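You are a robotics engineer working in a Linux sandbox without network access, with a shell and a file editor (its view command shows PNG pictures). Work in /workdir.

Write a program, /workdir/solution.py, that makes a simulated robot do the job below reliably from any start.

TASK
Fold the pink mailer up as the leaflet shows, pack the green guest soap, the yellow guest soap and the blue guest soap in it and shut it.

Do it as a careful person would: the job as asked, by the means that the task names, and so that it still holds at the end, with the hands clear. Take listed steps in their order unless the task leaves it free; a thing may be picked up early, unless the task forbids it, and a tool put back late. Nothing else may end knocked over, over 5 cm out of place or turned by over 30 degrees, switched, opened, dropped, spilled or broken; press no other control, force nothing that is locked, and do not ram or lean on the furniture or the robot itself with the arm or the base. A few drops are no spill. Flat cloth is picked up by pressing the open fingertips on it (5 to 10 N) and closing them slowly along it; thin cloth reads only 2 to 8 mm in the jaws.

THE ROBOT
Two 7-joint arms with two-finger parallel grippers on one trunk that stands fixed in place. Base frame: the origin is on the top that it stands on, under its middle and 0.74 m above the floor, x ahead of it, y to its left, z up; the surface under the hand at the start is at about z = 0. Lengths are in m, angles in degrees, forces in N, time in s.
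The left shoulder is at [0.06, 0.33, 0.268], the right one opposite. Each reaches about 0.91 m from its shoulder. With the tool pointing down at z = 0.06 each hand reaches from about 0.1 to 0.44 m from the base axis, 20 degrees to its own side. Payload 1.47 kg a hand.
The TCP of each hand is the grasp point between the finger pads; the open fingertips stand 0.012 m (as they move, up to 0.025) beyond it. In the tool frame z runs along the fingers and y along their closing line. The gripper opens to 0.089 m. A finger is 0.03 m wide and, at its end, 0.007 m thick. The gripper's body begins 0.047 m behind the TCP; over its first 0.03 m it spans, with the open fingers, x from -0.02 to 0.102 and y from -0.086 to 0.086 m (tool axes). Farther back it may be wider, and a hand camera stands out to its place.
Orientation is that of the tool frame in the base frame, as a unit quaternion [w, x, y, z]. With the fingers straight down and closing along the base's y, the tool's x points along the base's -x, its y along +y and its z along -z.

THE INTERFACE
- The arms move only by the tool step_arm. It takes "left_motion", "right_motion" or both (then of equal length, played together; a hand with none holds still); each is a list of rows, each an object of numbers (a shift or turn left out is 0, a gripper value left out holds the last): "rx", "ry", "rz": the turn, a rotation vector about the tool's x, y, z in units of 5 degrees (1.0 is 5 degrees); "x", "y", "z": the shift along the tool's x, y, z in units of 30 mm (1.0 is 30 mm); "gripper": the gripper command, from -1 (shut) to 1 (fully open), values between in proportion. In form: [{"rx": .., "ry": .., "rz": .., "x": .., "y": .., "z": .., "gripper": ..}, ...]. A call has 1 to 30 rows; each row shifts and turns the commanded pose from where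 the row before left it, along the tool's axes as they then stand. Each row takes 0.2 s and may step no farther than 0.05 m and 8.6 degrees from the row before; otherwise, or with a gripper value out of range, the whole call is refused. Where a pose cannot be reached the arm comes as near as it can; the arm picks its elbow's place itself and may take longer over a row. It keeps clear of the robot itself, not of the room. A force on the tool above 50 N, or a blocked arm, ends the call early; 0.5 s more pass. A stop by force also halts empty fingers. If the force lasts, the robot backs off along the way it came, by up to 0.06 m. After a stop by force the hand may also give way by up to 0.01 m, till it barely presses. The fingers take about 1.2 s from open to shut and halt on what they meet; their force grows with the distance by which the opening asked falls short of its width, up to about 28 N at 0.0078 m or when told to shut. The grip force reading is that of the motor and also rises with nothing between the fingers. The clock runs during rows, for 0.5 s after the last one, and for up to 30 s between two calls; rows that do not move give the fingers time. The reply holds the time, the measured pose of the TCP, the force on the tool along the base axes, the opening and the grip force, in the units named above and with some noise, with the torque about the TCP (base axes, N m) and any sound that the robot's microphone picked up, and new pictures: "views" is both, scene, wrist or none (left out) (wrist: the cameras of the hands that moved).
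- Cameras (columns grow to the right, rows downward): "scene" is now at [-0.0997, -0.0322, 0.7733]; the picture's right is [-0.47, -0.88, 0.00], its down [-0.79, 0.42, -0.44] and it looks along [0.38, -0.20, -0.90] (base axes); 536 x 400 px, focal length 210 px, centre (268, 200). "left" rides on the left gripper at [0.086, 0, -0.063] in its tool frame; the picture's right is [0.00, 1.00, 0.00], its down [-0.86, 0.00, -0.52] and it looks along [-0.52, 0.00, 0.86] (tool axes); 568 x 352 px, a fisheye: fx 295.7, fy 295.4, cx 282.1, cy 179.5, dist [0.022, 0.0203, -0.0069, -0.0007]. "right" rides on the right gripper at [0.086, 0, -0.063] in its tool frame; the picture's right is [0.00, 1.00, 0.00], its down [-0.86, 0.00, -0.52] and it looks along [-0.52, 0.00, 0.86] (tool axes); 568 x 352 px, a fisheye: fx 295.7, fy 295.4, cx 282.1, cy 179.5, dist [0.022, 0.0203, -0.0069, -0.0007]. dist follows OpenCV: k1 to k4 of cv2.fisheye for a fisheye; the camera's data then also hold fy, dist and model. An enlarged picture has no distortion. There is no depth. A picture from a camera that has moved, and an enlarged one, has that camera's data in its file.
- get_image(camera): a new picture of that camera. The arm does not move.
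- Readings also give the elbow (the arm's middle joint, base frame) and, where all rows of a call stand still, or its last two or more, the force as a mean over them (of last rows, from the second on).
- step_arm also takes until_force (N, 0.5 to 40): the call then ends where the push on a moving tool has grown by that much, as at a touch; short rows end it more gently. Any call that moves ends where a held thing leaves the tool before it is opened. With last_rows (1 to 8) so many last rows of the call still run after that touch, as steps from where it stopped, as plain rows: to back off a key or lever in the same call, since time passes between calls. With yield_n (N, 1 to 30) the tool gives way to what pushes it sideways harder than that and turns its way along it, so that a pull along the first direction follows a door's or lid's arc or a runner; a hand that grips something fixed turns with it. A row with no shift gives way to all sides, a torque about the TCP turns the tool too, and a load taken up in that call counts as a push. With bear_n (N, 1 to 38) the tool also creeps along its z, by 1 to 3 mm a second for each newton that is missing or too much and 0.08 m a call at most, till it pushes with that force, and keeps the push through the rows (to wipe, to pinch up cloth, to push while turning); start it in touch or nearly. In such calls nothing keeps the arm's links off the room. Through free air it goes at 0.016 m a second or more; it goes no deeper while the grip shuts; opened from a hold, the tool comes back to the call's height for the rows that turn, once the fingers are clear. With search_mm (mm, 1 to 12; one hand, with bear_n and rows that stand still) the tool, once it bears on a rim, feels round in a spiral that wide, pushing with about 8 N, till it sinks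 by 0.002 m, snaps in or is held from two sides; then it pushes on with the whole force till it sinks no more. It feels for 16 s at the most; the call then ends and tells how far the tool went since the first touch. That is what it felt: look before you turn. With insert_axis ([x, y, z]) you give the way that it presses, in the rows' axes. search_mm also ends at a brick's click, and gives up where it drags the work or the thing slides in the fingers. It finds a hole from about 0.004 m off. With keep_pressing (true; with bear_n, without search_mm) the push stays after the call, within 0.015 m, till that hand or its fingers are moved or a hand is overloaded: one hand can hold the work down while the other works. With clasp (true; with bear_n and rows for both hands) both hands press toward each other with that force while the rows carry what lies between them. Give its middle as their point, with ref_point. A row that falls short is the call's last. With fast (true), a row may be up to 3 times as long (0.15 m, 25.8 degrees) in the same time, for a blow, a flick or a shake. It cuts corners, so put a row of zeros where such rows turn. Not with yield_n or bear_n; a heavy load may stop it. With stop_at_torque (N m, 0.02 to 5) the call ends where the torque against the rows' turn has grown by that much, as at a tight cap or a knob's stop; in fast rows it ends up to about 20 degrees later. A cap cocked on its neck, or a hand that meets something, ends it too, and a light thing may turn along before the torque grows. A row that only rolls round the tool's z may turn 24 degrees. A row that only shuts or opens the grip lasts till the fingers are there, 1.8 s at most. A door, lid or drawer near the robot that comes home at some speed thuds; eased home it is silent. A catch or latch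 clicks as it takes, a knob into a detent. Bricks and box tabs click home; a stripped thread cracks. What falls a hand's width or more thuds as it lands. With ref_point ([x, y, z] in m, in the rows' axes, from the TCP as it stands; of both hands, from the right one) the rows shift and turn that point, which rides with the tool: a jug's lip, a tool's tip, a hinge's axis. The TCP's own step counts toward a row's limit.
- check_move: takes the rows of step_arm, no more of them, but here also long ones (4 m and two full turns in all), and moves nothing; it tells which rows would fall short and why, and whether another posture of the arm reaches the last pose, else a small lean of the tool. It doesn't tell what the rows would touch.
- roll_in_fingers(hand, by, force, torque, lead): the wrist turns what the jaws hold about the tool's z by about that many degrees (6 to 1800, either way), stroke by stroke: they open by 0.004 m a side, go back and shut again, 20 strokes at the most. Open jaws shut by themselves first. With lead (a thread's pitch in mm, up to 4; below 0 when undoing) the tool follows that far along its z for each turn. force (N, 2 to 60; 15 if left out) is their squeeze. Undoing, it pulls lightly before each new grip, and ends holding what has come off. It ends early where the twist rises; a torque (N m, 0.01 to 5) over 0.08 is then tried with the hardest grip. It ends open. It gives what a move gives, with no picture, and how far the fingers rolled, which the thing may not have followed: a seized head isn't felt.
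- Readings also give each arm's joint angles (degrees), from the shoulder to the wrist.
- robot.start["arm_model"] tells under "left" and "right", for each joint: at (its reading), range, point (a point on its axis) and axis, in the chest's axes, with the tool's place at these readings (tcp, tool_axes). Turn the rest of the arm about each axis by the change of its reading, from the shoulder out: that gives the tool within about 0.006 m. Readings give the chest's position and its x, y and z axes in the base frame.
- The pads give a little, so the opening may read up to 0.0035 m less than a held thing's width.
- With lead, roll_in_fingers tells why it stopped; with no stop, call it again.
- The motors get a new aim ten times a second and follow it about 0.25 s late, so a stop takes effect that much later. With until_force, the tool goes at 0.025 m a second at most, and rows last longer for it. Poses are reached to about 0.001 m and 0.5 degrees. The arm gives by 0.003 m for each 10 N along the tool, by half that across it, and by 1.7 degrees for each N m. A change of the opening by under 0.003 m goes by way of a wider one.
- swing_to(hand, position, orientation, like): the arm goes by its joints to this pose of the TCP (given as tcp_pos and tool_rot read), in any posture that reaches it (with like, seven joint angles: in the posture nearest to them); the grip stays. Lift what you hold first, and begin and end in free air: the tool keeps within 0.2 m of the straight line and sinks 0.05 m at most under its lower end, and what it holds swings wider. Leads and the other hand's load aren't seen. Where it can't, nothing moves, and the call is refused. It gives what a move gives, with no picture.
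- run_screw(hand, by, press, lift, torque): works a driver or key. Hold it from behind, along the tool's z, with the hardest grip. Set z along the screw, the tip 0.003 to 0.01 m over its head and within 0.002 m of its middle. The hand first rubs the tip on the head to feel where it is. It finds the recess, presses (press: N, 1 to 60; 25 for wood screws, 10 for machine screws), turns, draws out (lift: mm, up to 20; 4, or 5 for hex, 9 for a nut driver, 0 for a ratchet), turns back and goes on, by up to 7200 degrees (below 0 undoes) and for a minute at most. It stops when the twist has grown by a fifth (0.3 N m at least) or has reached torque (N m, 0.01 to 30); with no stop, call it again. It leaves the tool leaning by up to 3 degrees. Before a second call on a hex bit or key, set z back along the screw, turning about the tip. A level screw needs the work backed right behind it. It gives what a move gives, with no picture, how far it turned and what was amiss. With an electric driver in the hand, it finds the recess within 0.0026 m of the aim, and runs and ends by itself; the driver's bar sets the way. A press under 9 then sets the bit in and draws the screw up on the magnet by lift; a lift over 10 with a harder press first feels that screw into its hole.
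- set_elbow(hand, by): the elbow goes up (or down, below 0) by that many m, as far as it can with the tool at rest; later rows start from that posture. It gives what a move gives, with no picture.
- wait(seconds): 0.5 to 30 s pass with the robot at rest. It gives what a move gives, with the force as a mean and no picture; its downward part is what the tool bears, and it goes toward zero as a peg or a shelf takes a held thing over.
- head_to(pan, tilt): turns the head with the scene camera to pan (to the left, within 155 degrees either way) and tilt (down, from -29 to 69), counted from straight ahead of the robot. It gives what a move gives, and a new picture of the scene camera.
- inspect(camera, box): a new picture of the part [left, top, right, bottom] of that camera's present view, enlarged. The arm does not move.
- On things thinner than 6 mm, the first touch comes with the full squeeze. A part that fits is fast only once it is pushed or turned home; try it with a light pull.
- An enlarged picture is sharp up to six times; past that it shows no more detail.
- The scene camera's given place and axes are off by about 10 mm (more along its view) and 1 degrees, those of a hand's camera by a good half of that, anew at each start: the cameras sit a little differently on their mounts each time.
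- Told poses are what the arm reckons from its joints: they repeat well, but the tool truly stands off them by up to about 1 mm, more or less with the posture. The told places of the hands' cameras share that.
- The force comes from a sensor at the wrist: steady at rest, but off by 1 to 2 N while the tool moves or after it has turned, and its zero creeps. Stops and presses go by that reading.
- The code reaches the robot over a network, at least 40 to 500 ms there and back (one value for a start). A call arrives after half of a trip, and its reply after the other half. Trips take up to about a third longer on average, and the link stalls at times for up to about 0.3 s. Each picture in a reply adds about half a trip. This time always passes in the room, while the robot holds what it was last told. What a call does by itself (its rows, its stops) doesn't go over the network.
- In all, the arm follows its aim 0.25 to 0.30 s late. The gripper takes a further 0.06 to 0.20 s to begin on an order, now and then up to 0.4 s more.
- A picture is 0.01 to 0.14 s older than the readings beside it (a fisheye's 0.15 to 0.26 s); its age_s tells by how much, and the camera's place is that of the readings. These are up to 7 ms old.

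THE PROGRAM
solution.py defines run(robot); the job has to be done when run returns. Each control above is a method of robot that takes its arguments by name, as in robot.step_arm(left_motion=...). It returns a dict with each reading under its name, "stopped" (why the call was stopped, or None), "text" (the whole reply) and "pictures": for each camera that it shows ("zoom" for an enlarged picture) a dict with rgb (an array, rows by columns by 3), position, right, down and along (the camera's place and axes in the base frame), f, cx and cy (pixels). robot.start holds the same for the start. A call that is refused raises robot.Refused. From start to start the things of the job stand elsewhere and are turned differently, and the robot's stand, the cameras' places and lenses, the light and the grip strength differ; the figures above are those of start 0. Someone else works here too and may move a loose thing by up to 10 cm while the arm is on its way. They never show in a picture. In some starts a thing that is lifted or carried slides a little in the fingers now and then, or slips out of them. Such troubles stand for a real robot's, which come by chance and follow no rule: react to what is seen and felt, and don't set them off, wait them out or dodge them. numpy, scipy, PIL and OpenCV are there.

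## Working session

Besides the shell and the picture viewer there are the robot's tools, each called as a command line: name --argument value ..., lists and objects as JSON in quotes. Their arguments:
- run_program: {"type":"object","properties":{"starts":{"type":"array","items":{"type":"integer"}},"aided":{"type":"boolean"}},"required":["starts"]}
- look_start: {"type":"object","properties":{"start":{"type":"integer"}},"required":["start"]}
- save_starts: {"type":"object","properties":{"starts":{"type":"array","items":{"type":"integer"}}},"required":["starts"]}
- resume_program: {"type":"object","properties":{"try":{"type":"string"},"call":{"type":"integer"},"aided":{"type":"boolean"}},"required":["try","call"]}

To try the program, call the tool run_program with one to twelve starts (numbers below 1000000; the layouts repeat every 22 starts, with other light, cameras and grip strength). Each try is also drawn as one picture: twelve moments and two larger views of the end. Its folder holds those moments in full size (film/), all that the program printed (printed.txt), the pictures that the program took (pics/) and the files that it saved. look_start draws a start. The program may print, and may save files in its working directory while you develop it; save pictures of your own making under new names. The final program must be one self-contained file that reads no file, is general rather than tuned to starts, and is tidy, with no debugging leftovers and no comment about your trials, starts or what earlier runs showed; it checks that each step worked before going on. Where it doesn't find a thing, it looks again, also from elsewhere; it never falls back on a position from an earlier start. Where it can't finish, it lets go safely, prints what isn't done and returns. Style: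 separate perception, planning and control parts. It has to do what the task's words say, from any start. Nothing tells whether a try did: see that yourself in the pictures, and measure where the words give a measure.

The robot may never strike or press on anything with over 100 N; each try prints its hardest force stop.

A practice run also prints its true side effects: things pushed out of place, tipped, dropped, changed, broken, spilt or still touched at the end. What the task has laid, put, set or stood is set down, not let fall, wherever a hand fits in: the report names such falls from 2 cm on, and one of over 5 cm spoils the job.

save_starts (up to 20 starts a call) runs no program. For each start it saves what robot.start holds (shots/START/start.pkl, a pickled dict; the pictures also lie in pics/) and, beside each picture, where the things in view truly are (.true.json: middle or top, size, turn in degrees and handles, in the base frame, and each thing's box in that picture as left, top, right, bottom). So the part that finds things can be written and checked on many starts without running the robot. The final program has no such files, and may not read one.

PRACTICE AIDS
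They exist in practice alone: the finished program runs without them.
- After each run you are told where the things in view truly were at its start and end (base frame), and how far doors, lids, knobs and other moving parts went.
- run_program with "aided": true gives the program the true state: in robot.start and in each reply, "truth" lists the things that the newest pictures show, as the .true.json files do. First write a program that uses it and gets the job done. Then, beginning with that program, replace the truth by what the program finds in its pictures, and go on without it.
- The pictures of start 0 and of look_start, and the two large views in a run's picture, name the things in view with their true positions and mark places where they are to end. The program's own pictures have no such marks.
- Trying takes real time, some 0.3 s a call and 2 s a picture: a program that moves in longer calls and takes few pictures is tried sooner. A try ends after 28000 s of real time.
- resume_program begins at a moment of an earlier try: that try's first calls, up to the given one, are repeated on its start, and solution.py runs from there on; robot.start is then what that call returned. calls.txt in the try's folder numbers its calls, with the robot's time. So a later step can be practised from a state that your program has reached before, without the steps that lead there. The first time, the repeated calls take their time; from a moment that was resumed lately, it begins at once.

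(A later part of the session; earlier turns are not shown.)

```bash
cd /workdir && ls -R runs/003_start8 && head -c 2500 runs/003_start8/printed.txt; cat runs/003_start8/calls.txt; cat > mont.py <<'EOF'
import sys
from PIL import Image
out=sys.argv[1]; n=int(sys.argv[2]); fs=sys.argv[3:]
ims=[Image.open(f).convert('RGB') for f in fs]
w=max(i.width for i in ims);h=max(i.height for i in ims)
W=Image.new('RGB',(w*n,h*((len(ims)+n-1)//n)))
for k,i in enumerate(ims): W.paste(i,(w*(k%n),h*(k//n)))
W.save(out)
EOF
python3 mont.py pics/m2.png 3 runs/003_start8/pics/*zoom*.png
```

```text
runs/003_start8:
calls.txt
film
film.png
pics
printed.txt
solution.py

runs/003_start8/film:
00_0s.png
01_0s.png
02_5s.png
03_5s.png
04_5s.png
05_5s.png
06_5s.png
07_5s.png
08_5s.png
09_5s.png
10_6s.png
11_6s.png

runs/003_start8/pics:
000_left.json
000_left.png
000_right.json
000_right.png
000_scene.json
000_scene.png
003_scene.json
003_scene.png
004_zoom.json
004_zoom.png
005_zoom.json
005_zoom.png
006_zoom.json
006_zoom.png
007_zoom.json
007_zoom.png
008_zoom.json
008_zoom.png
009_zoom.json
009_zoom.png
['Refused', 'start']
t: 5.4
left_tcp_pos: [0.3705, 0.5229, 0.3423]
left_tool_rot: [0.001, 0.0, 1.0, 0.001]
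left_wrist_force: [0.2, 0.0, -0.1]
left_ft_torque: [0.0, 0.03, 0.0]
left_grip_width: 0.0888
left_grip_force: 0.0
left_joint angles: [-46.7, -22.5, 11.8, 119.8, 4.6, 82.2, 143.7]
left_elbow: [0.0229, 0.2761, 0.558]
right_tcp_pos: [0.3501, -0.4506, 0.3502]
right_tool_rot: [0.001, 0.001, 1.0, 0.0]
right_wrist_force: [-0.1, 0.0, 0.0]
right_ft_torque: [0.0, -0.02, 0.0]
right_grip_width: 0.0888
right_grip_force: 0.0
right_joint angles: [-116.1, -69.9, 43.1, 120.6, 44.9, 114.5, 104.4]
right_elbow: [0.2069, -0.1099, 0.405]
chest position: [-0.0001, 0.0, 0.268]
chest axes: [[1.0, 0.0, 0.0], [0.0, 1.0, 0.0], [0.0, 0.0, 1.0]]
head pan, tilt: [0.2, 70.6]
taken
[{"name": "pink mailer", "centre": [0.124, 0.061, 0.002], "size": [0.206, 0.103, 0.003], "yaw": -96.0, "tilt": 0, "foot_top_z": [0.0, 0.003]}, {"name": "green guest soap", "centre": [0.289, 0.354, 0.01], "size": [0.07, 0.045, 0.02], "yaw": 83.0, "tilt": 0, "foot_top_z": [0.0, 0.02]}, {"name": "pink mailer inside", "top": [0.128, 0.06, 0.003], "size": [0.162, 0.076], "yaw": -96.0}, {"name": "yellow guest soap", "centre": [0.207, 0.347, 0.01], "size": [0.07, 0.045, 0.02], "yaw": 97.0, "tilt": 0, "foot_top_z": [0.0, 0.02]}, {"name": "blue guest soap", "centre": [0.171, -0.203, 0.01], "size": [0.07, 0.045, 0.02], "yaw": -1.0, "tilt": 0, "foot_top_z": [0.0, 0.02]}, {"name": "coffee soap bar", "centre": [0.378, 0.43, 0.029], "size": [0.085, 0.029, 0.057], "yaw": -92.0, "tilt": 0, "foot_top_z": [0.0, 0.057]}]
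{'position': array([-1.015e-01,  2.000e-04,  7.662e-01]), 'right': array([ 0.0032, -1.    ,  0.    ]), 'down': array([-0.9432, -0.0031, -0.3321]), 'along': array([ 0.3321,  0.0011, -0.9432]), 'f': 776.2, 'cx': 146.1, 'cy': 571.4, 'age_s': 0.094, 'rgb': (400, 536, 3)}
{'position': array([-1.015e-01,  2.000e-04,  7.662e-01]), 'right': array([ 0.0032, -1.    ,  0.    ]), 'down': array([-0.9432, -0.0031, -0.3321]), 'along': array([ 0.3321,  0.0011, -0.9432]), 'f': 1697.9, 'cx': 251.3, 'cy': 1183.3, 'age_s': 0.117, 'rgb': (400, 536, 3)}
{'position': array([-1.015e-01,  2.000e-04,  7.662e-01]), 'right': array([ 0.0032, -1.    ,  0.    ]), 'down': array([-0.9432, -0.0031, -0.3321]), 'along': array([ 0.3321,  0.0011, -0.9432]), 'f': 1697.9, 'cx': -265.3, 'cy': 1183.3, 'age_s': 0.106, 'rgb': (400, 536, 3)}
{'position': array([-1.015e-01,  2.000e-04,  7.662e-01]), 'right': array([ 0.0032, -1.    ,  0.    ]), 'down': ar1 5.4 s swing_to
2 5.4 s get_image
3 5.5 s inspect
4 5.6 s inspect
5 5.7 s inspect
6 5.8 s inspect
7 5.8 s inspect
8 5.9 s inspect
```

View /workdir/pics/m2.png

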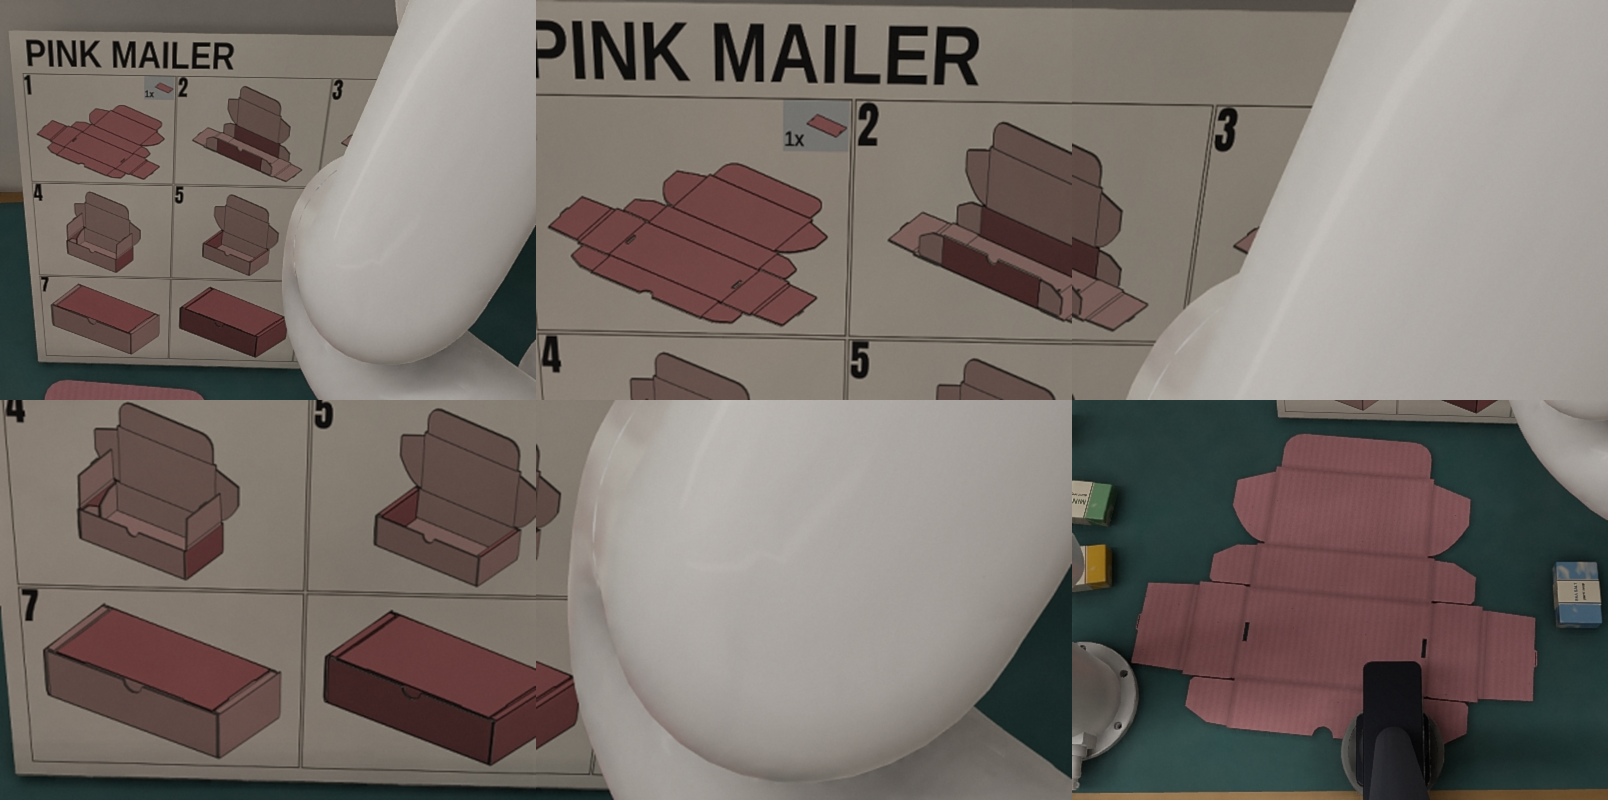

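View /workdir/runs/003_start8/film.png

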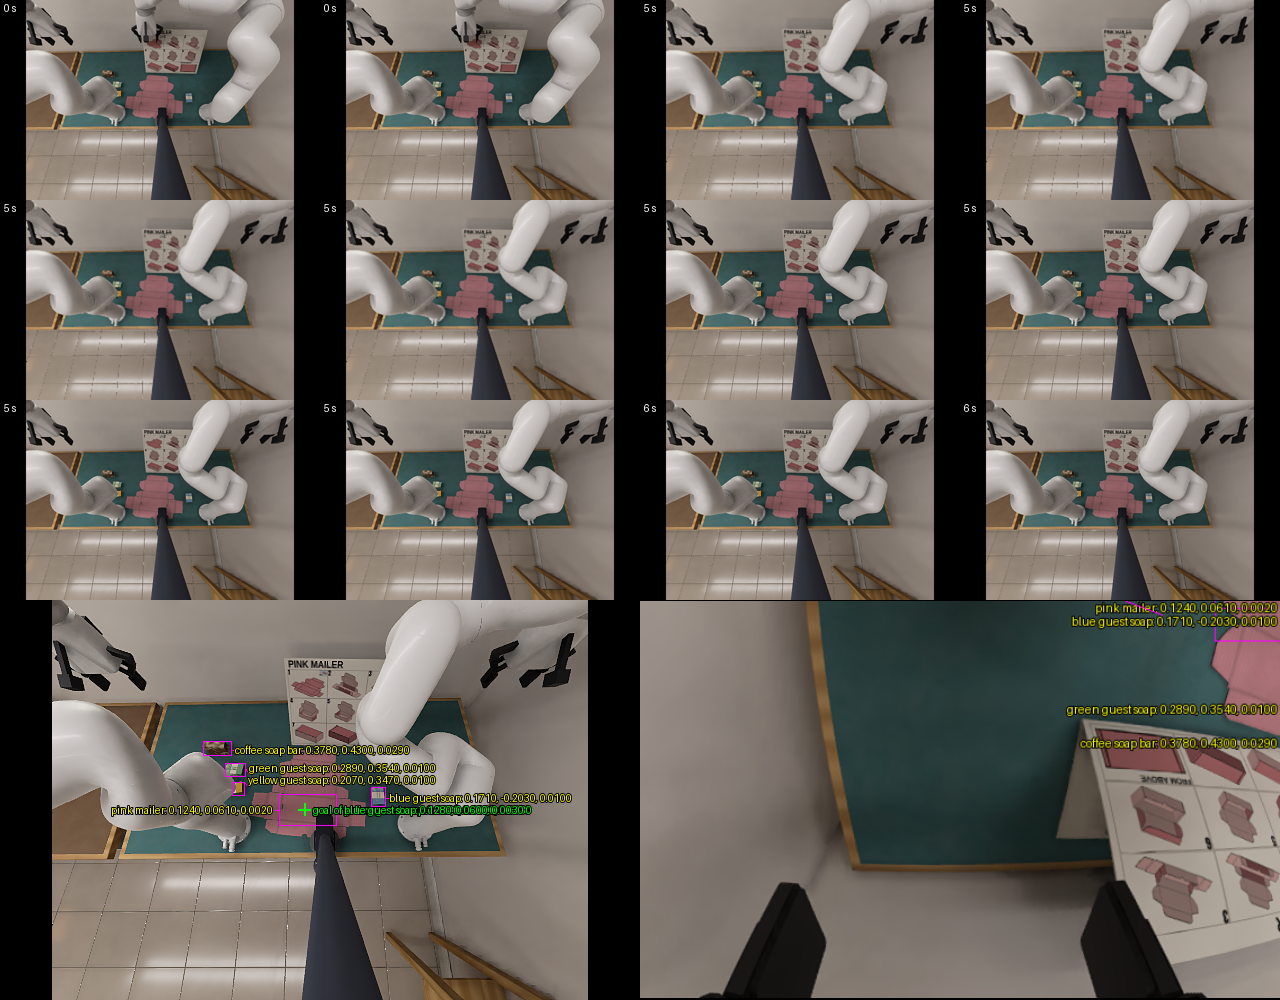

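```bash
cd /workdir && pip list 2>/dev/null; which gcc g++ cc clang; python3 -c "
import json,numpy as np,collections
D=collections.defaultdict(lambda: collections.defaultdict(list))
for s in range(22):
    T={}
    for c in ['scene','left','right']:
        for t in json.load(open(f'shots/{s}/pics/000_{c}.true.json'))['things']: T[t['name']]=t
    m=T['pink mailer']; c=np.array(m['centre']); 
    a=np.radians(m['yaw'])
    if 'pink mailer tuck flap' in T:
        d=np.array(T['pink mailer tuck flap']['handles'][0])-c; a=np.arctan2(d[1],d[0])-np.pi/2
    R=np.array([[np.cos(a),-np.sin(a),0],[np.sin(a),np.cos(a),0],[0,0,1]])
    for n,t in T.items():
        if n.startswith('pink mailer '):
            for k in ('centre','pivot','top'):
                if k in t: D[n][k].append(R.T@(np.array(t[k])-c))
            if 'handles' in t: D[n]['h'].append(R.T@(np.array(t['handles'][0])-c))
            if 'axis' in t: D[n]['ax'].append(R.T@np.array(t['axis'])/1000)
for n in sorted(D):
    print(n[12:],len(list(D[n].values())[0]),{k:np.round(np.mean(v,0)[:2]*1000,1).tolist() for k,v in D[n].items()})
"
cat > solution.py <<'EOF'
import json, numpy as np
def run(robot):
    r=robot.step_arm(right_motion=[{'z':-1}]*4+[{'y':-1.5}]*16, views='scene')
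    print(r['text'])
    for box in ([230,50,370,155],[300,58,364,106],[300,85,364,133],[190,140,325,255],[190,170,280,237],[240,170,330,237]):
        r=robot.inspect(camera='scene', box=box)
EOF
```

```text
back wall 22 {'centre': [0.1, 78.3], 'pivot': [-0.1, 51.6], 'ax': [1.0, 0.0]}
front wall 5 {'centre': [0.2, -77.7], 'pivot': [0.2, -51.3], 'ax': [-1.0, -0.0]}
inside 22 {'top': [0.1, 4.1]}
left back ear 14 {'centre': [-122.3, 76.7], 'pivot': [-100.0, 78.7], 'h': [-139.5, 72.8], 'ax': [-0.0, 1.0]}
left front ear 5 {'centre': [-121.9, -77.0], 'pivot': [-99.9, -79.0], 'h': [-139.1, -73.0], 'ax': [-0.0, 1.0]}
left inner wall 7 {'centre': [-188.9, -0.2], 'pivot': [-163.2, -0.2], 'h': [-207.3, -0.2], 'ax': [-0.0, 1.0]}
left lid wing 16 {'centre': [-111.1, 155.3], 'pivot': [-92.0, 152.9], 'h': [-128.0, 166.0], 'ax': [-0.0, 1.0]}
left outer wall 8 {'centre': [-129.9, -0.1], 'pivot': [-103.3, -0.1], 'ax': [-0.0, 1.0]}
left wall top 7 {'centre': [-160.0, -0.1], 'pivot': [-156.2, -0.0], 'ax': [-0.0, 1.0]}
lid 17 {'centre': [0.0, 154.6], 'pivot': [-0.1, 104.6], 'ax': [1.0, 0.0]}
right back ear 16 {'centre': [122.2, 76.9], 'pivot': [100.0, 79.2], 'h': [139.5, 73.1], 'ax': [0.0, -1.0]}
right front ear 6 {'centre': [122.4, -76.0], 'pivot': [100.1, -78.3], 'h': [139.4, -72.3], 'ax': [0.0, -1.0]}
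right inner wall 10 {'centre': [188.7, 0.3], 'pivot': [163.2, 0.5], 'h': [207.2, 0.4], 'ax': [0.0, -1.0]}
right lid wing 17 {'centre': [111.1, 155.4], 'pivot': [91.9, 153.0], 'h': [127.9, 166.1], 'ax': [0.0, -1.0]}
right outer wall 12 {'centre': [129.9, 0.1], 'pivot': [103.3, -0.0], 'ax': [0.0, -1.0]}
right wall top 13 {'centre': [159.9, 0.2], 'pivot': [156.3, -0.0], 'ax': [0.0, -1.0]}
tuck flap 17 {'centre': [-0.1, 227.4], 'pivot': [-0.1, 204.2], 'h': [0.0, 242.4], 'ax': [1.0, 0.0]}which: no gcc in (/usr/local/sbin:/usr/local/bin:/usr/sbin:/usr/bin:/sbin:/bin)
which: no g++ in (/usr/local/sbin:/usr/local/bin:/usr/sbin:/usr/bin:/sbin:/bin)
which: no cc in (/usr/local/sbin:/usr/local/bin:/usr/sbin:/usr/bin:/sbin:/bin)
which: no clang in (/usr/local/sbin:/usr/local/bin:/usr/sbin:/usr/bin:/sbin:/bin)
```

run_program --starts '[8]' --aided true

```text
start 8: the program ran to its end; ended at 6 s after 7 calls; force stops 0; side effects: pressed on finishing wallx+ with the arm or base; picture: runs/004_start8/film.png
truly, at the start (base frame, m): pink mailer middle [0.124, 0.061, 0.002], turned -96.0 degrees; green guest soap middle [0.289, 0.354, 0.01], turned 83.0 degrees; pink mailer inside top [0.128, 0.06, 0.003], turned -96.0 degrees; yellow guest soap middle [0.207, 0.347, 0.01], turned 97.0 degrees; blue guest soap middle [0.171, -0.203, 0.01], turned -1.0 degrees; mailer leaflet middle [0.491, -0.082, 0.133], turned -93.0 degrees; pink mailer tuck flap middle [0.35, 0.036, 0.002], turned to -0.0 degrees (shut 90.0, open 0.0); pink mailer lid middle [0.278, 0.044, 0.002], turned to -0.0 degrees (shut 90.0, open 0.0); pink mailer left lid wing middle [0.291, 0.155, 0.002], turned to 0.0 degrees (shut 90.0, open 0.0); coffee soap bar middle [0.378, 0.43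, 0.029], turned -92.0 degrees; pink mailer right lid wing middle [0.267, -0.066, 0.002], turned to 0.0 degrees (shut 90.0, open 0.0); pink mailer back wall middle [0.202, 0.052, 0.002], turned to -0.0 degrees (shut 90.0, open 0.0); pink mailer left back ear middle [0.214, 0.174, 0.002], turned to 0.0 degrees (shut 90.0, open 0.0); pink mailer right back ear middle [0.188, -0.069, 0.002], turned to 0.0 degrees (shut 90.0, open 0.0); pink mailer left outer wall middle [0.138, 0.19, 0.002], turned to -0.0 degrees (shut 90.0, open 0.0); pink mailer left wall top middle [0.142, 0.22, 0.002], turned to -0.0 degrees (shut 90.0, open 0.0)
truly, at the end (base frame, m): pink mailer middle [0.124, 0.061, 0.002], turned -96.0 degrees; green guest soap middle [0.289, 0.354, 0.01], turned 83.0 degrees; pink mailer inside top [0.128, 0.06, 0.003], turned -96.0 degrees; yellow guest soap middle [0.207, 0.347, 0.01], turned 97.0 degrees; blue guest soap middle [0.171, -0.203, 0.01], turned -1.0 degrees; coffee soap bar middle [0.378, 0.43, 0.029], turned -92.0 degrees
truly, parts that move: pink mailer tuck flap turns from 90 (shut) to 0 (open) degrees: -0 at the start, -0 to -0 on the way, -0 at the end; pink mailer lid turns from 90 (shut) to 0 (open) degrees: -0 at the start, -0 to -0 on the way, -0 at the end; pink mailer left lid wing turns from 90 (shut) to 0 (open) degrees: 0 at the start, 0 to 0 on the way, 0 at the end; pink mailer right lid wing turns from 90 (shut) to 0 (open) degrees: 0 at the start, 0 to 0 on the way, 0 at the end; pink mailer back wall turns from 90 (shut) to 0 (open) degrees: -0 at the start, -0 to -0 on the way, -0 at the end; pink mailer left back ear turns from 90 (shut) to 0 (open) degrees: 0 at the start, 0 to 0 on the way, 0 at the end; pink mailer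 right back ear turns from 90 (shut) to 0 (open) degrees: 0 at the start, 0 to 0 on the way, 0 at the end; pink mailer left outer wall turns from 90 (shut) to 0 (open) degrees: -0 at the start, -0 to -0 on the way, -0 at the end
t: 5.4
left_tcp_pos: [0.3715, 0.5222, 0.3429]
left_tool_rot: [0.001, 0.0, 1.0, 0.0]
left_wrist_force: [0.1, 0.0, -0.1]
left_ft_torque: [0.01, 0.01, 0.0]
left_grip_width: 0.0888
left_grip_force: 0.0
left_joint angles: [-46.6, -22.4, 11.9, 119.6, 4.6, 82.3, 143.9]
left_elbow: [0.024, 0.276, 0.558]
right_tcp_pos: [0.4524, -0.5761, 0.3935]
right_tool_rot: [-0.007, -0.001, 1.0, -0.016]
right_wrist_force: [-0.2, -0.1, 0.0]
right_ft_torque: [0.01, -0.03, 0.0]
right_grip_width: 0.0888
right_grip_force: 0.0
right_joint angles: [82.7, -52.9, -63.3, 87.1, -52.6, 113.8, -173.7]
right_elbow: [0.0792, -0.554, 0.4631]
right joints allow a turn about the tool's z of: [360.0, -10.0]
the right forearm leant on something, up to 424 N
chest position: [-0.0001, 0.0, 0.268]
chest axes: [[1.0, 0.0, 0.0], [0.0, 1.0, 0.0], [0.0, 0.0, 1.0]]
head pan, tilt: [0.2, 70.6]
hardest press of base, trunk or arm so far: 400 N
stops so far: 1
stopped in row 20 (right hand): the arm was blocked (forearm on something outside); the commanded pose is now the measured one
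```

```bash
cd /workdir && python3 mont.py pics/m2.png 3 runs/004_start8/pics/*zoom*.png; python3 -c "
import pkgutil; print([m.name for m in pkgutil.iter_modules() if 'site-packages' in str(m.module_finder)])"; python3 -c "import cv2,scipy,numpy;print(cv2.__version__,scipy.__version__,numpy.__version__)"
```

```text
['OpenGL', 'PIL', 'absl', 'etils', 'fsspec', 'glfw', 'importlib_resources', 'mujoco', 'numpy', 'scipy', 'typing_extensions', 'zipp']
4.12.0 1.16.1 2.3.5
```

View /workdir/pics/m2.png

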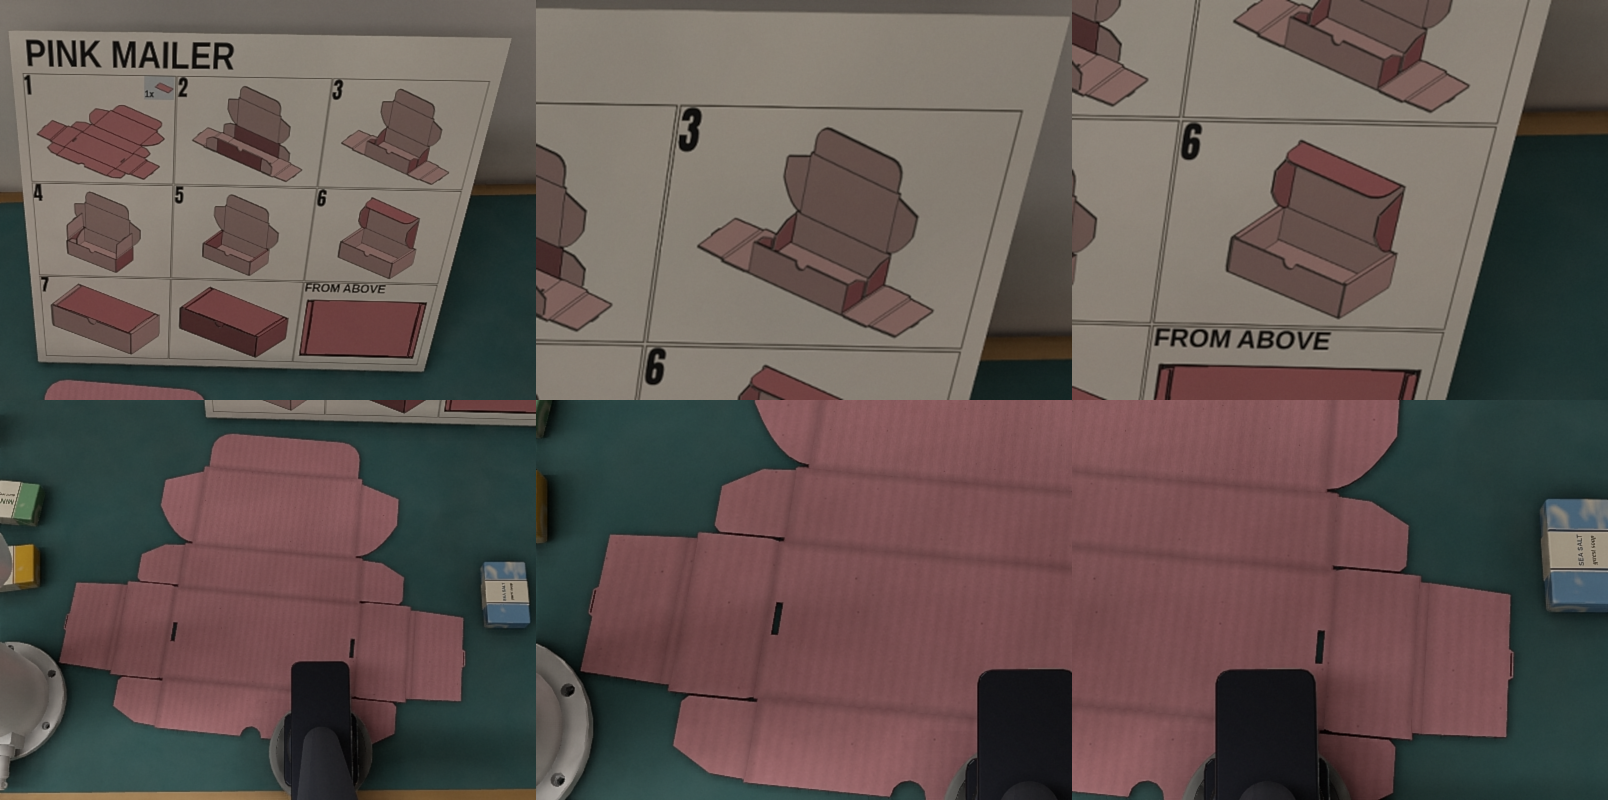

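```bash
mkdir -p /workdir/dev && cd /workdir
cat > dev/lib0.py <<'EOF'
import json, math, time
import numpy as np
from scipy.spatial.transform import Rotation as Rot
HANDS=('left','right')
def unit(v):
    v=np.asarray(v,float); return v/np.linalg.norm(v)
def rot(axis,deg): return Rot.from_rotvec(unit(axis)*math.radians(deg)).as_matrix()
def q2m(q): return Rot.from_quat([q[1],q[2],q[3],q[0]]).as_matrix()
def m2q(R):
    x,y,z,w=Rot.from_matrix(R).as_quat(); return [float(w),float(x),float(y),float(z)]
def frame(z,x):
    z=unit(z); x=np.asarray(x,float); x=unit(x-z*(x@z)); return np.column_stack([x,np.cross(z,x),z])
def down(az): return frame([0,0,-1],[math.cos(math.radians(az)),math.sin(math.radians(az)),0])
class Kin:
    def __init__(s,m,chest):
        s.at=np.array(m['at']); s.rng=np.array(m['range']); s.pt=np.array(m['point'])+chest; s.ax=np.array([unit(a) for a in m['axis']])
        s.tcp=np.array(m['tcp'])+chest; s.R=np.array(m['tool_axes']).T
    def fk(s,q):
        R=np.eye(3); t=np.zeros(3); P=[];A=[]
        Rs=Rot.from_rotvec(s.ax*np.radians(np.asarray(q)-s.at)[:,None]).as_matrix()
        for i in range(7):
            P.append(R@s.pt[i]+t); A.append(R@s.ax[i])
            t=t+R@(s.pt[i]-Rs[i]@s.pt[i]); R=R@Rs[i]
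        return R@s.tcp+t,R@s.R,np.array(P),np.array(A)
    def ik(s,p,R,q0,bias=True):
        q=np.array(q0,float)
        for it in range(200):
            pc,Rc,P,A=s.fk(q)
            e=np.r_[p-pc,0.3*Rot.from_matrix(R@Rc.T).as_rotvec()]
            J=np.vstack([np.cross(A,pc-P).T,0.3*A.T])
            Ji=J.T@np.linalg.inv(J@J.T+1e-5*np.eye(6))
            dq=Ji@e
            if bias:
                g=np.zeros(7); g[2]=-0.3*math.radians(q[2]); dq=dq+(np.eye(7)-Ji@J)@g
            n=np.abs(dq).max()
            q=np.clip(q+np.degrees(dq)*min(1,0.2/max(n,1e-9)),s.rng[:,0]+2,s.rng[:,1]-2)
            if n<1e-4: break
        return q,np.linalg.norm(e)
class Bot:
    def __init__(s,robot):
        s.r=robot; s.last=robot.start; s.p={}; s.R={}; s.g={}; s.n=0
        for h in HANDS: s.sync(h); s.g[h]=s.last[h+'_grip_width']
        if 'arm_model' in robot.start: s.kin={h:Kin(robot.start['arm_model'][h],np.array(robot.start['chest position'])) for h in HANDS}
    def sync(s,h): s.p[h]=np.array(s.last[h+'_tcp_pos']); s.R[h]=q2m(s.last[h+'_tool_rot'])
    def pos(s,h): return np.array(s.last[h+'_tcp_pos'])
    def force(s,h): return np.array(s.last[h+'_wrist_force'])
    def call(s,name,**k):
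        r=getattr(s.r,name)(**k); s.n+=1
        if 'left_tcp_pos' in r: s.last=r
        return r
    def swing(s,h,p,R):
        k=s.kin[h]; p=np.array(p,float); d=p-k.pt[0]; sg=k.ax[0][2]
        best=None
        for j7 in (-120,0,120):
            q,e=k.ik(p,R,[sg*math.degrees(math.atan2(d[1],d[0])),-10,0,50,0,60,j7])
            if best is None or e<best[1]-1e-4: best=(q,e)
        r=s.call('swing_to',hand=h,position=p.tolist(),orientation=m2q(R),like=best[0].tolist())
        s.p[h]=p; s.R[h]=R
        if r['stopped']: print('SWING STOP',r['stopped']); s.sync(h)
        return r
    def go(s,left=None,right=None,step=0.03,turn=7.5,**kw):
        """left/right: list of (p,R,g) waypoints (None keeps); equal length."""
        W={h:w for h,w in (('left',left),('right',right)) if w is not None}
        for h in W:
            if isinstance(W[h],tuple): W[h]=[W[h]]
        cur={h:(s.p[h],s.R[h],s.g[h]) for h in W}; seq={h:[] for h in W}
        for i in range(len(next(iter(W.values())))):
            nx={};n=1
            for h in W:
                w=tuple(W[h][i])+(None,None); p=cur[h][0] if w[0] is None else np.array(w[0],float); R=cur[h][1] if w[1] is None else w[1]; g=cur[h][2] if w[2] is None else w[2]
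                rv=Rot.from_matrix(cur[h][1].T@R).as_rotvec(); nx[h]=(p,R,g,rv)
                n=max(n,math.ceil(np.linalg.norm(p-cur[h][0])/step-1e-6),math.ceil(np.degrees(np.linalg.norm(rv))/turn-1e-6))
            for h in W:
                p,R,g,rv=nx[h]; c=cur[h]
                for k in range(1,n+1): seq[h].append((c[0]+(p-c[0])*k/n,c[1]@Rot.from_rotvec(rv*k/n).as_matrix(),c[2]+(g-c[2])*k/n))
                cur[h]=(p,R,g)
        N=len(next(iter(seq.values())))
        for a in range(0,N,30):
            args={}
            for h in W:
                rows=[]
                for p,R,g in seq[h][a:a+30]:
                    d=s.R[h].T@(p-s.p[h])/0.03; w=np.degrees(Rot.from_matrix(s.R[h].T@R).as_rotvec())/5
                    row=dict(x=d[0],y=d[1],z=d[2],rx=w[0],ry=w[1],rz=w[2])
                    if abs(g-s.g[h])>1e-6: row['gripper']=min(1,max(-1,g/0.0888*2-1))
                    rows.append({k:float(v) for k,v in row.items()}); s.p[h],s.R[h],s.g[h]=p,R,g
                args[h+'_motion']=rows
            k2=dict(kw)
            if a+30<N: k2.pop('views',None)
            r=s.call('step_arm',**args,**k2)
            ex=[l for l in r['text'].split('\n') if not l.startswith(('t:','left_','right_','chest','head pan','stops so far','hardest')) and 'joints allow' not in l]
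            if ex: print('  #%d'%s.n,' | '.join(ex)[:260])
            if r['stopped']:
                for h in W: s.sync(h)
                break
        return r
    def show(s,tag=''):
        print(tag,'#%d'%s.n,' '.join('%s e%s F%s g%.1f'%(h[0],np.round((s.pos(h)-s.p[h])*1000,1).tolist(),s.last[h+'_wrist_force'],s.last[h+'_grip_width']*1000) for h in HANDS).replace(', ',','))
    def truth(s,tag='',cam='scene',zoom=None):
        r=s.call('get_image',camera=cam); T={t['name']:t for t in r.get('truth',[])}
        ab=lambda n:''.join(w[0] for w in n[12:].split()).upper()
        m=T.get('pink mailer')
        print(tag,'#%d'%s.n,(m['centre'],m['yaw'],m['tilt']) if m else None,' '.join('%s=%.0f'%(ab(n),t['now']) for n,t in T.items() if 'now' in t))
        return T
    def zoom(s,p,size,cam='scene'):
        c=s.cam; d=np.array(p)-c['position']; z=d@c['along']; u=c['cx']+c['f']*(d@c['right'])/z; v=c['cy']+c['f']*(d@c['down'])/z; w=c['f']*size/z/2
        return s.call('inspect',camera=cam,box=[int(max(0,u-w)),int(max(0,v-w*.75)),int(min(535,u+w)),int(min(399,v+w*.75))])
def box_from_truth(T):
    if not isinstance(T,dict): T={t['name']:t for t in T}
    m=T['pink mailer']; c=np.array(m['centre']); a=np.radians(m['yaw'])
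    if 'pink mailer tuck flap' in T and abs(T['pink mailer tuck flap']['handles'][0][2])<0.01:
        d=np.array(T['pink mailer tuck flap']['handles'][0])-c; a=np.arctan2(d[1],d[0])-np.pi/2
    c[2]=0
    return c,rot([0,0,1],np.degrees(a))
EOF
cat > dev/mk.sh <<'EOF'
#!/bin/bash
# usage: mk.sh files... ; stdin is appended
cd /workdir; cat "$@" - > solution.py; python3 -m py_compile solution.py
EOF
chmod +x dev/mk.sh; dev/mk.sh dev/lib0.py <<'EOF'
def run(robot):
    b=Bot(robot); b.cam=robot.start['pictures']['scene']
    b.swing('left',[0.25,0.2,0.25],down(90)); b.swing('right',[0.25,-0.2,0.25],down(-90))
    print(b.last['left_joint angles'],b.last['right_joint angles'])
    # left camera looks at the mast
    b.go(left=([0.22,0.08,0.15],frame([-0.5,-0.1,-1],[1,0.3,0])),views='wrist'); b.show()
    print(b.last['left_joint angles'])
    b.go(left=([0.2,0.08,0.3],frame([-1,-0.3,-1],[1,0.3,0])),views='wrist'); b.show()
    # left camera looks level at right gripper
    b.go(left=([0.22,0.13,0.10],frame([0,-0.855,-0.519],[0,0,1])))
    b.go(right=([0.22,-0.09,0.15],down(-90)),views='wrist')
    b.call('get_image',camera='left')
    b.call('inspect',camera='left',box=[134,130,434,316])
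    b.go(right=(None,None,0.04)); b.call('wait',seconds=1)
    b.call('inspect',camera='left',box=[134,130,434,316])
    b.go(right=(None,None,0.0)); b.call('wait',seconds=1)
    b.call('inspect',camera='left',box=[134,130,434,316])
    print(b.last['text'])
    b.go(right=(None,down(0)))
    b.call('get_image',camera='left')
    b.call('inspect',camera='left',box=[134,130,434,316])
    print(b.last['left_joint angles'],b.last['right_joint angles']); b.show()
EOF
```

```text
(no output)
```

run_program --starts '[17]' --aided true

```text
start 17: the program ran to its end; ended at 36 s after 17 calls; force stops 0; side effects: none; picture: runs/005_start17/film.png
truly, at the start (base frame, m): pink mailer middle [0.146, -0.009, 0.002], turned -96.0 degrees; green guest soap middle [0.308, 0.194, 0.01], turned 11.0 degrees; pink mailer inside top [0.15, -0.009, 0.003], turned -96.0 degrees; yellow guest soap middle [0.191, 0.273, 0.01], turned -173.0 degrees; blue guest soap middle [0.37, -0.271, 0.01], turned -147.0 degrees; coffee soap bar middle [0.378, 0.33, 0.029], turned -92.0 degrees; mailer leaflet middle [0.503, 0.03, 0.133], turned -81.0 degrees; pink mailer tuck flap middle [0.372, -0.033, 0.002], turned to -0.0 degrees (shut 90.0, open 0.0); pink mailer right lid wing middle [0.289, -0.136, 0.002], turned to 0.0 degrees (shut 90.0, open 0.0); pink mailer lid middle [0.3, -0.025, 0.002], turned to -0.0 degrees (shut 90.0, open 0.0); pink mailer right back ear middle [0.209, -0.139, 0.002], turned to 0.0 degrees (shut 90.0, open 0.0); pink mailer back wall middle [0.224, -0.017, 0.002], turned to -0.0 degrees (shut 90.0, open 0.0); pink mailer left lid wing middle [0.312, 0.085, 0.002], turned to 0.0 degrees (shut 90.0, open 0.0); pink mailer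 left back ear middle [0.235, 0.105, 0.002], turned to 0.0 degrees (shut 90.0, open 0.0); pink mailer left inner wall middle [0.166, 0.179, 0.002], turned to 0.0 degrees (shut 90.0, open 0.0); pink mailer right outer wall middle [0.132, -0.138, 0.002], turned to -0.0 degrees (shut 90.0, open 0.0)
truly, at the end (base frame, m): pink mailer middle [0.146, -0.009, 0.002], turned -96.0 degrees; green guest soap middle [0.308, 0.194, 0.01], turned 11.0 degrees; pink mailer inside top [0.15, -0.009, 0.003], turned -96.0 degrees; yellow guest soap middle [0.191, 0.273, 0.01], turned -173.0 degrees; blue guest soap middle [0.37, -0.271, 0.01], turned -147.0 degrees; pink mailer left back ear middle [0.235, 0.105, 0.002], turned to 0.0 degrees (shut 90.0, open 0.0); pink mailer right back ear middle [0.209, -0.139, 0.002], turned to 0.0 degrees (shut 90.0, open 0.0); pink mailer left outer wall middle [0.16, 0.12, 0.002], turned to -0.0 degrees (shut 90.0, open 0.0); pink mailer left wall top middle [0.163, 0.15, 0.002], turned to -0.0 degrees (shut 90.0, open 0.0); pink mailer back wall middle [0.224, -0.017, 0.002], turned to -0.0 degrees (shut 90.0, open 0.0); pink mailer left inner wall middle [0.166, 0.179, 0.002], turned to 0.0 degrees (shut 90.0, open 0.0); pink mailer right lid wing middle [0.289, -0.136, 0.002], turned to 0.0 degrees (shut 90.0, open 0.0); pink mailer left lid wing middle [0.312, 0.085, 0.002], turned to 0.0 degrees (shut 90.0, open 0.0); pink mailer right outer wall middle [0.132, -0.138, 0.002], turned to -0.0 degrees (shut 90.0, open 0.0); pink mailer lid middle [0.3, -0.025, 0.002], turned to -0.0 degrees (shut 90.0, open 0.0); pink mailer right wall top middle [0.129, -0.168, 0.002], turned to 0.0 degrees (shut 90.0, open 0.0)
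truly, parts that move: pink mailer tuck flap turns from 90 (shut) to 0 (open) degrees: -0 at the start, -0 to -0 on the way, -0 at the end; pink mailer right lid wing turns from 90 (shut) to 0 (open) degrees: 0 at the start, 0 to 0 on the way, 0 at the end; pink mailer lid turns from 90 (shut) to 0 (open) degrees: -0 at the start, -0 to -0 on the way, -0 at the end; pink mailer right back ear turns from 90 (shut) to 0 (open) degrees: 0 at the start, 0 to 0 on the way, 0 at the end; pink mailer back wall turns from 90 (shut) to 0 (open) degrees: -0 at the start, -0 to -0 on the way, -0 at the end; pink mailer left lid wing turns from 90 (shut) to 0 (open) degrees: 0 at the start, 0 to 0 on the way, 0 at the end; pink mailer left back ear turns from 90 (shut) to 0 (open) degrees: 0 at the start, 0 to 0 on the way, 0 at the end; pink mailer left inner wall turns from 90 (shut) to 0 (open) degrees: 0 at the start, 0 to 0 on the way, 0 at the end
[34.0, -51.5, 0.2, 153.4, 0.2, 78.1, 124.0] [34.3, -51.8, 0.1, 153.6, 0.1, 78.1, 124.4]
 #3 l e[0.2,-0.5,0.1] F[0.4,1.8,1.1] g88.7 r e[-0.3,-0.2,0.1] F[-0.2,-0.3,-0.3] g88.7
[63.3, -16.2, -20.6, 146.9, 18.2, 65.3, 51.4]
 #4 l e[-0.1,0.7,-0.1] F[0.4,1.9,1.5] g88.7 r e[-0.3,-0.1,0.1] F[-0.5,0.1,-0.1] g88.7
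  #5 left hand out of reach, approached as far as the arm can: row 15 (row 15: joint 2, 4 at its end (1 is at the shoulder); short by 0.006 m and 3.0 degrees)
t: 32.0
left_tcp_pos: [0.2161, 0.1184, 0.1473]
left_tool_rot: [0.312, 0.797, -0.486, 0.18]
left_wrist_force: [0.5, 1.2, 1.3]
left_mean force: [0.55, 1.27, 1.31]
left_ft_torque: [-0.07, 0.02, -0.04]
left_grip_width: 0.0887
left_grip_force: 0.0
left_joint angles: [65.2, -115.4, -93.5, 181.2, -76.0, 76.6, 5.7]
left_elbow: [-0.0032, 0.5911, 0.139]
right_tcp_pos: [0.2198, -0.0906, 0.1501]
right_tool_rot: [0.001, -0.707, 0.707, 0.0]
right_wrist_force: [-0.3, 0.1, -0.2]
right_mean force: [-0.27, 0.12, -0.08]
right_ft_torque: [-0.02, -0.07, 0.0]
right_grip_width: 0.0
right_grip_force: 19.2
right_joint angles: [41.6, -32.1, 15.0, 158.9, 9.9, 52.6, 138.3]
right_elbow: [-0.033, -0.395, 0.5431]
chest position: [0.0, 0.0, 0.2681]
chest axes: [[1.0, 0.0, 0.0], [0.0, 1.0, 0.0], [0.0, 0.0, 1.0]]
head pan, tilt: [-2.8, 66.4]
[65.2, -115.4, -93.5, 181.2, -76.0, 76.6, 5.7] [58.4, -31.0, -2.2, 159.0, -1.3, 51.9, 57.2]
 #17 l e[-3.9,-11.6,47.3] F[0.7,1.2,1.5] g88.7 r e[-0.1,-0.2,-0.4] F[-0.5,0.0,-0.3] g0.0
```

```bash
cd /workdir && ls runs/005_start17/pics/*.png; python3 mont.py pics/m2.png 3 $(ls runs/005_start17/pics/*.png | tail -n +4)
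```

```text
runs/005_start17/pics/000_left.png
runs/005_start17/pics/000_right.png
runs/005_start17/pics/000_scene.png
runs/005_start17/pics/005_left.png
runs/005_start17/pics/006_left.png
runs/005_start17/pics/009_right.png
runs/005_start17/pics/011_left.png
runs/005_start17/pics/012_zoom.png
runs/005_start17/pics/015_zoom.png
runs/005_start17/pics/019_zoom.png
runs/005_start17/pics/022_left.png
runs/005_start17/pics/023_zoom.png
```

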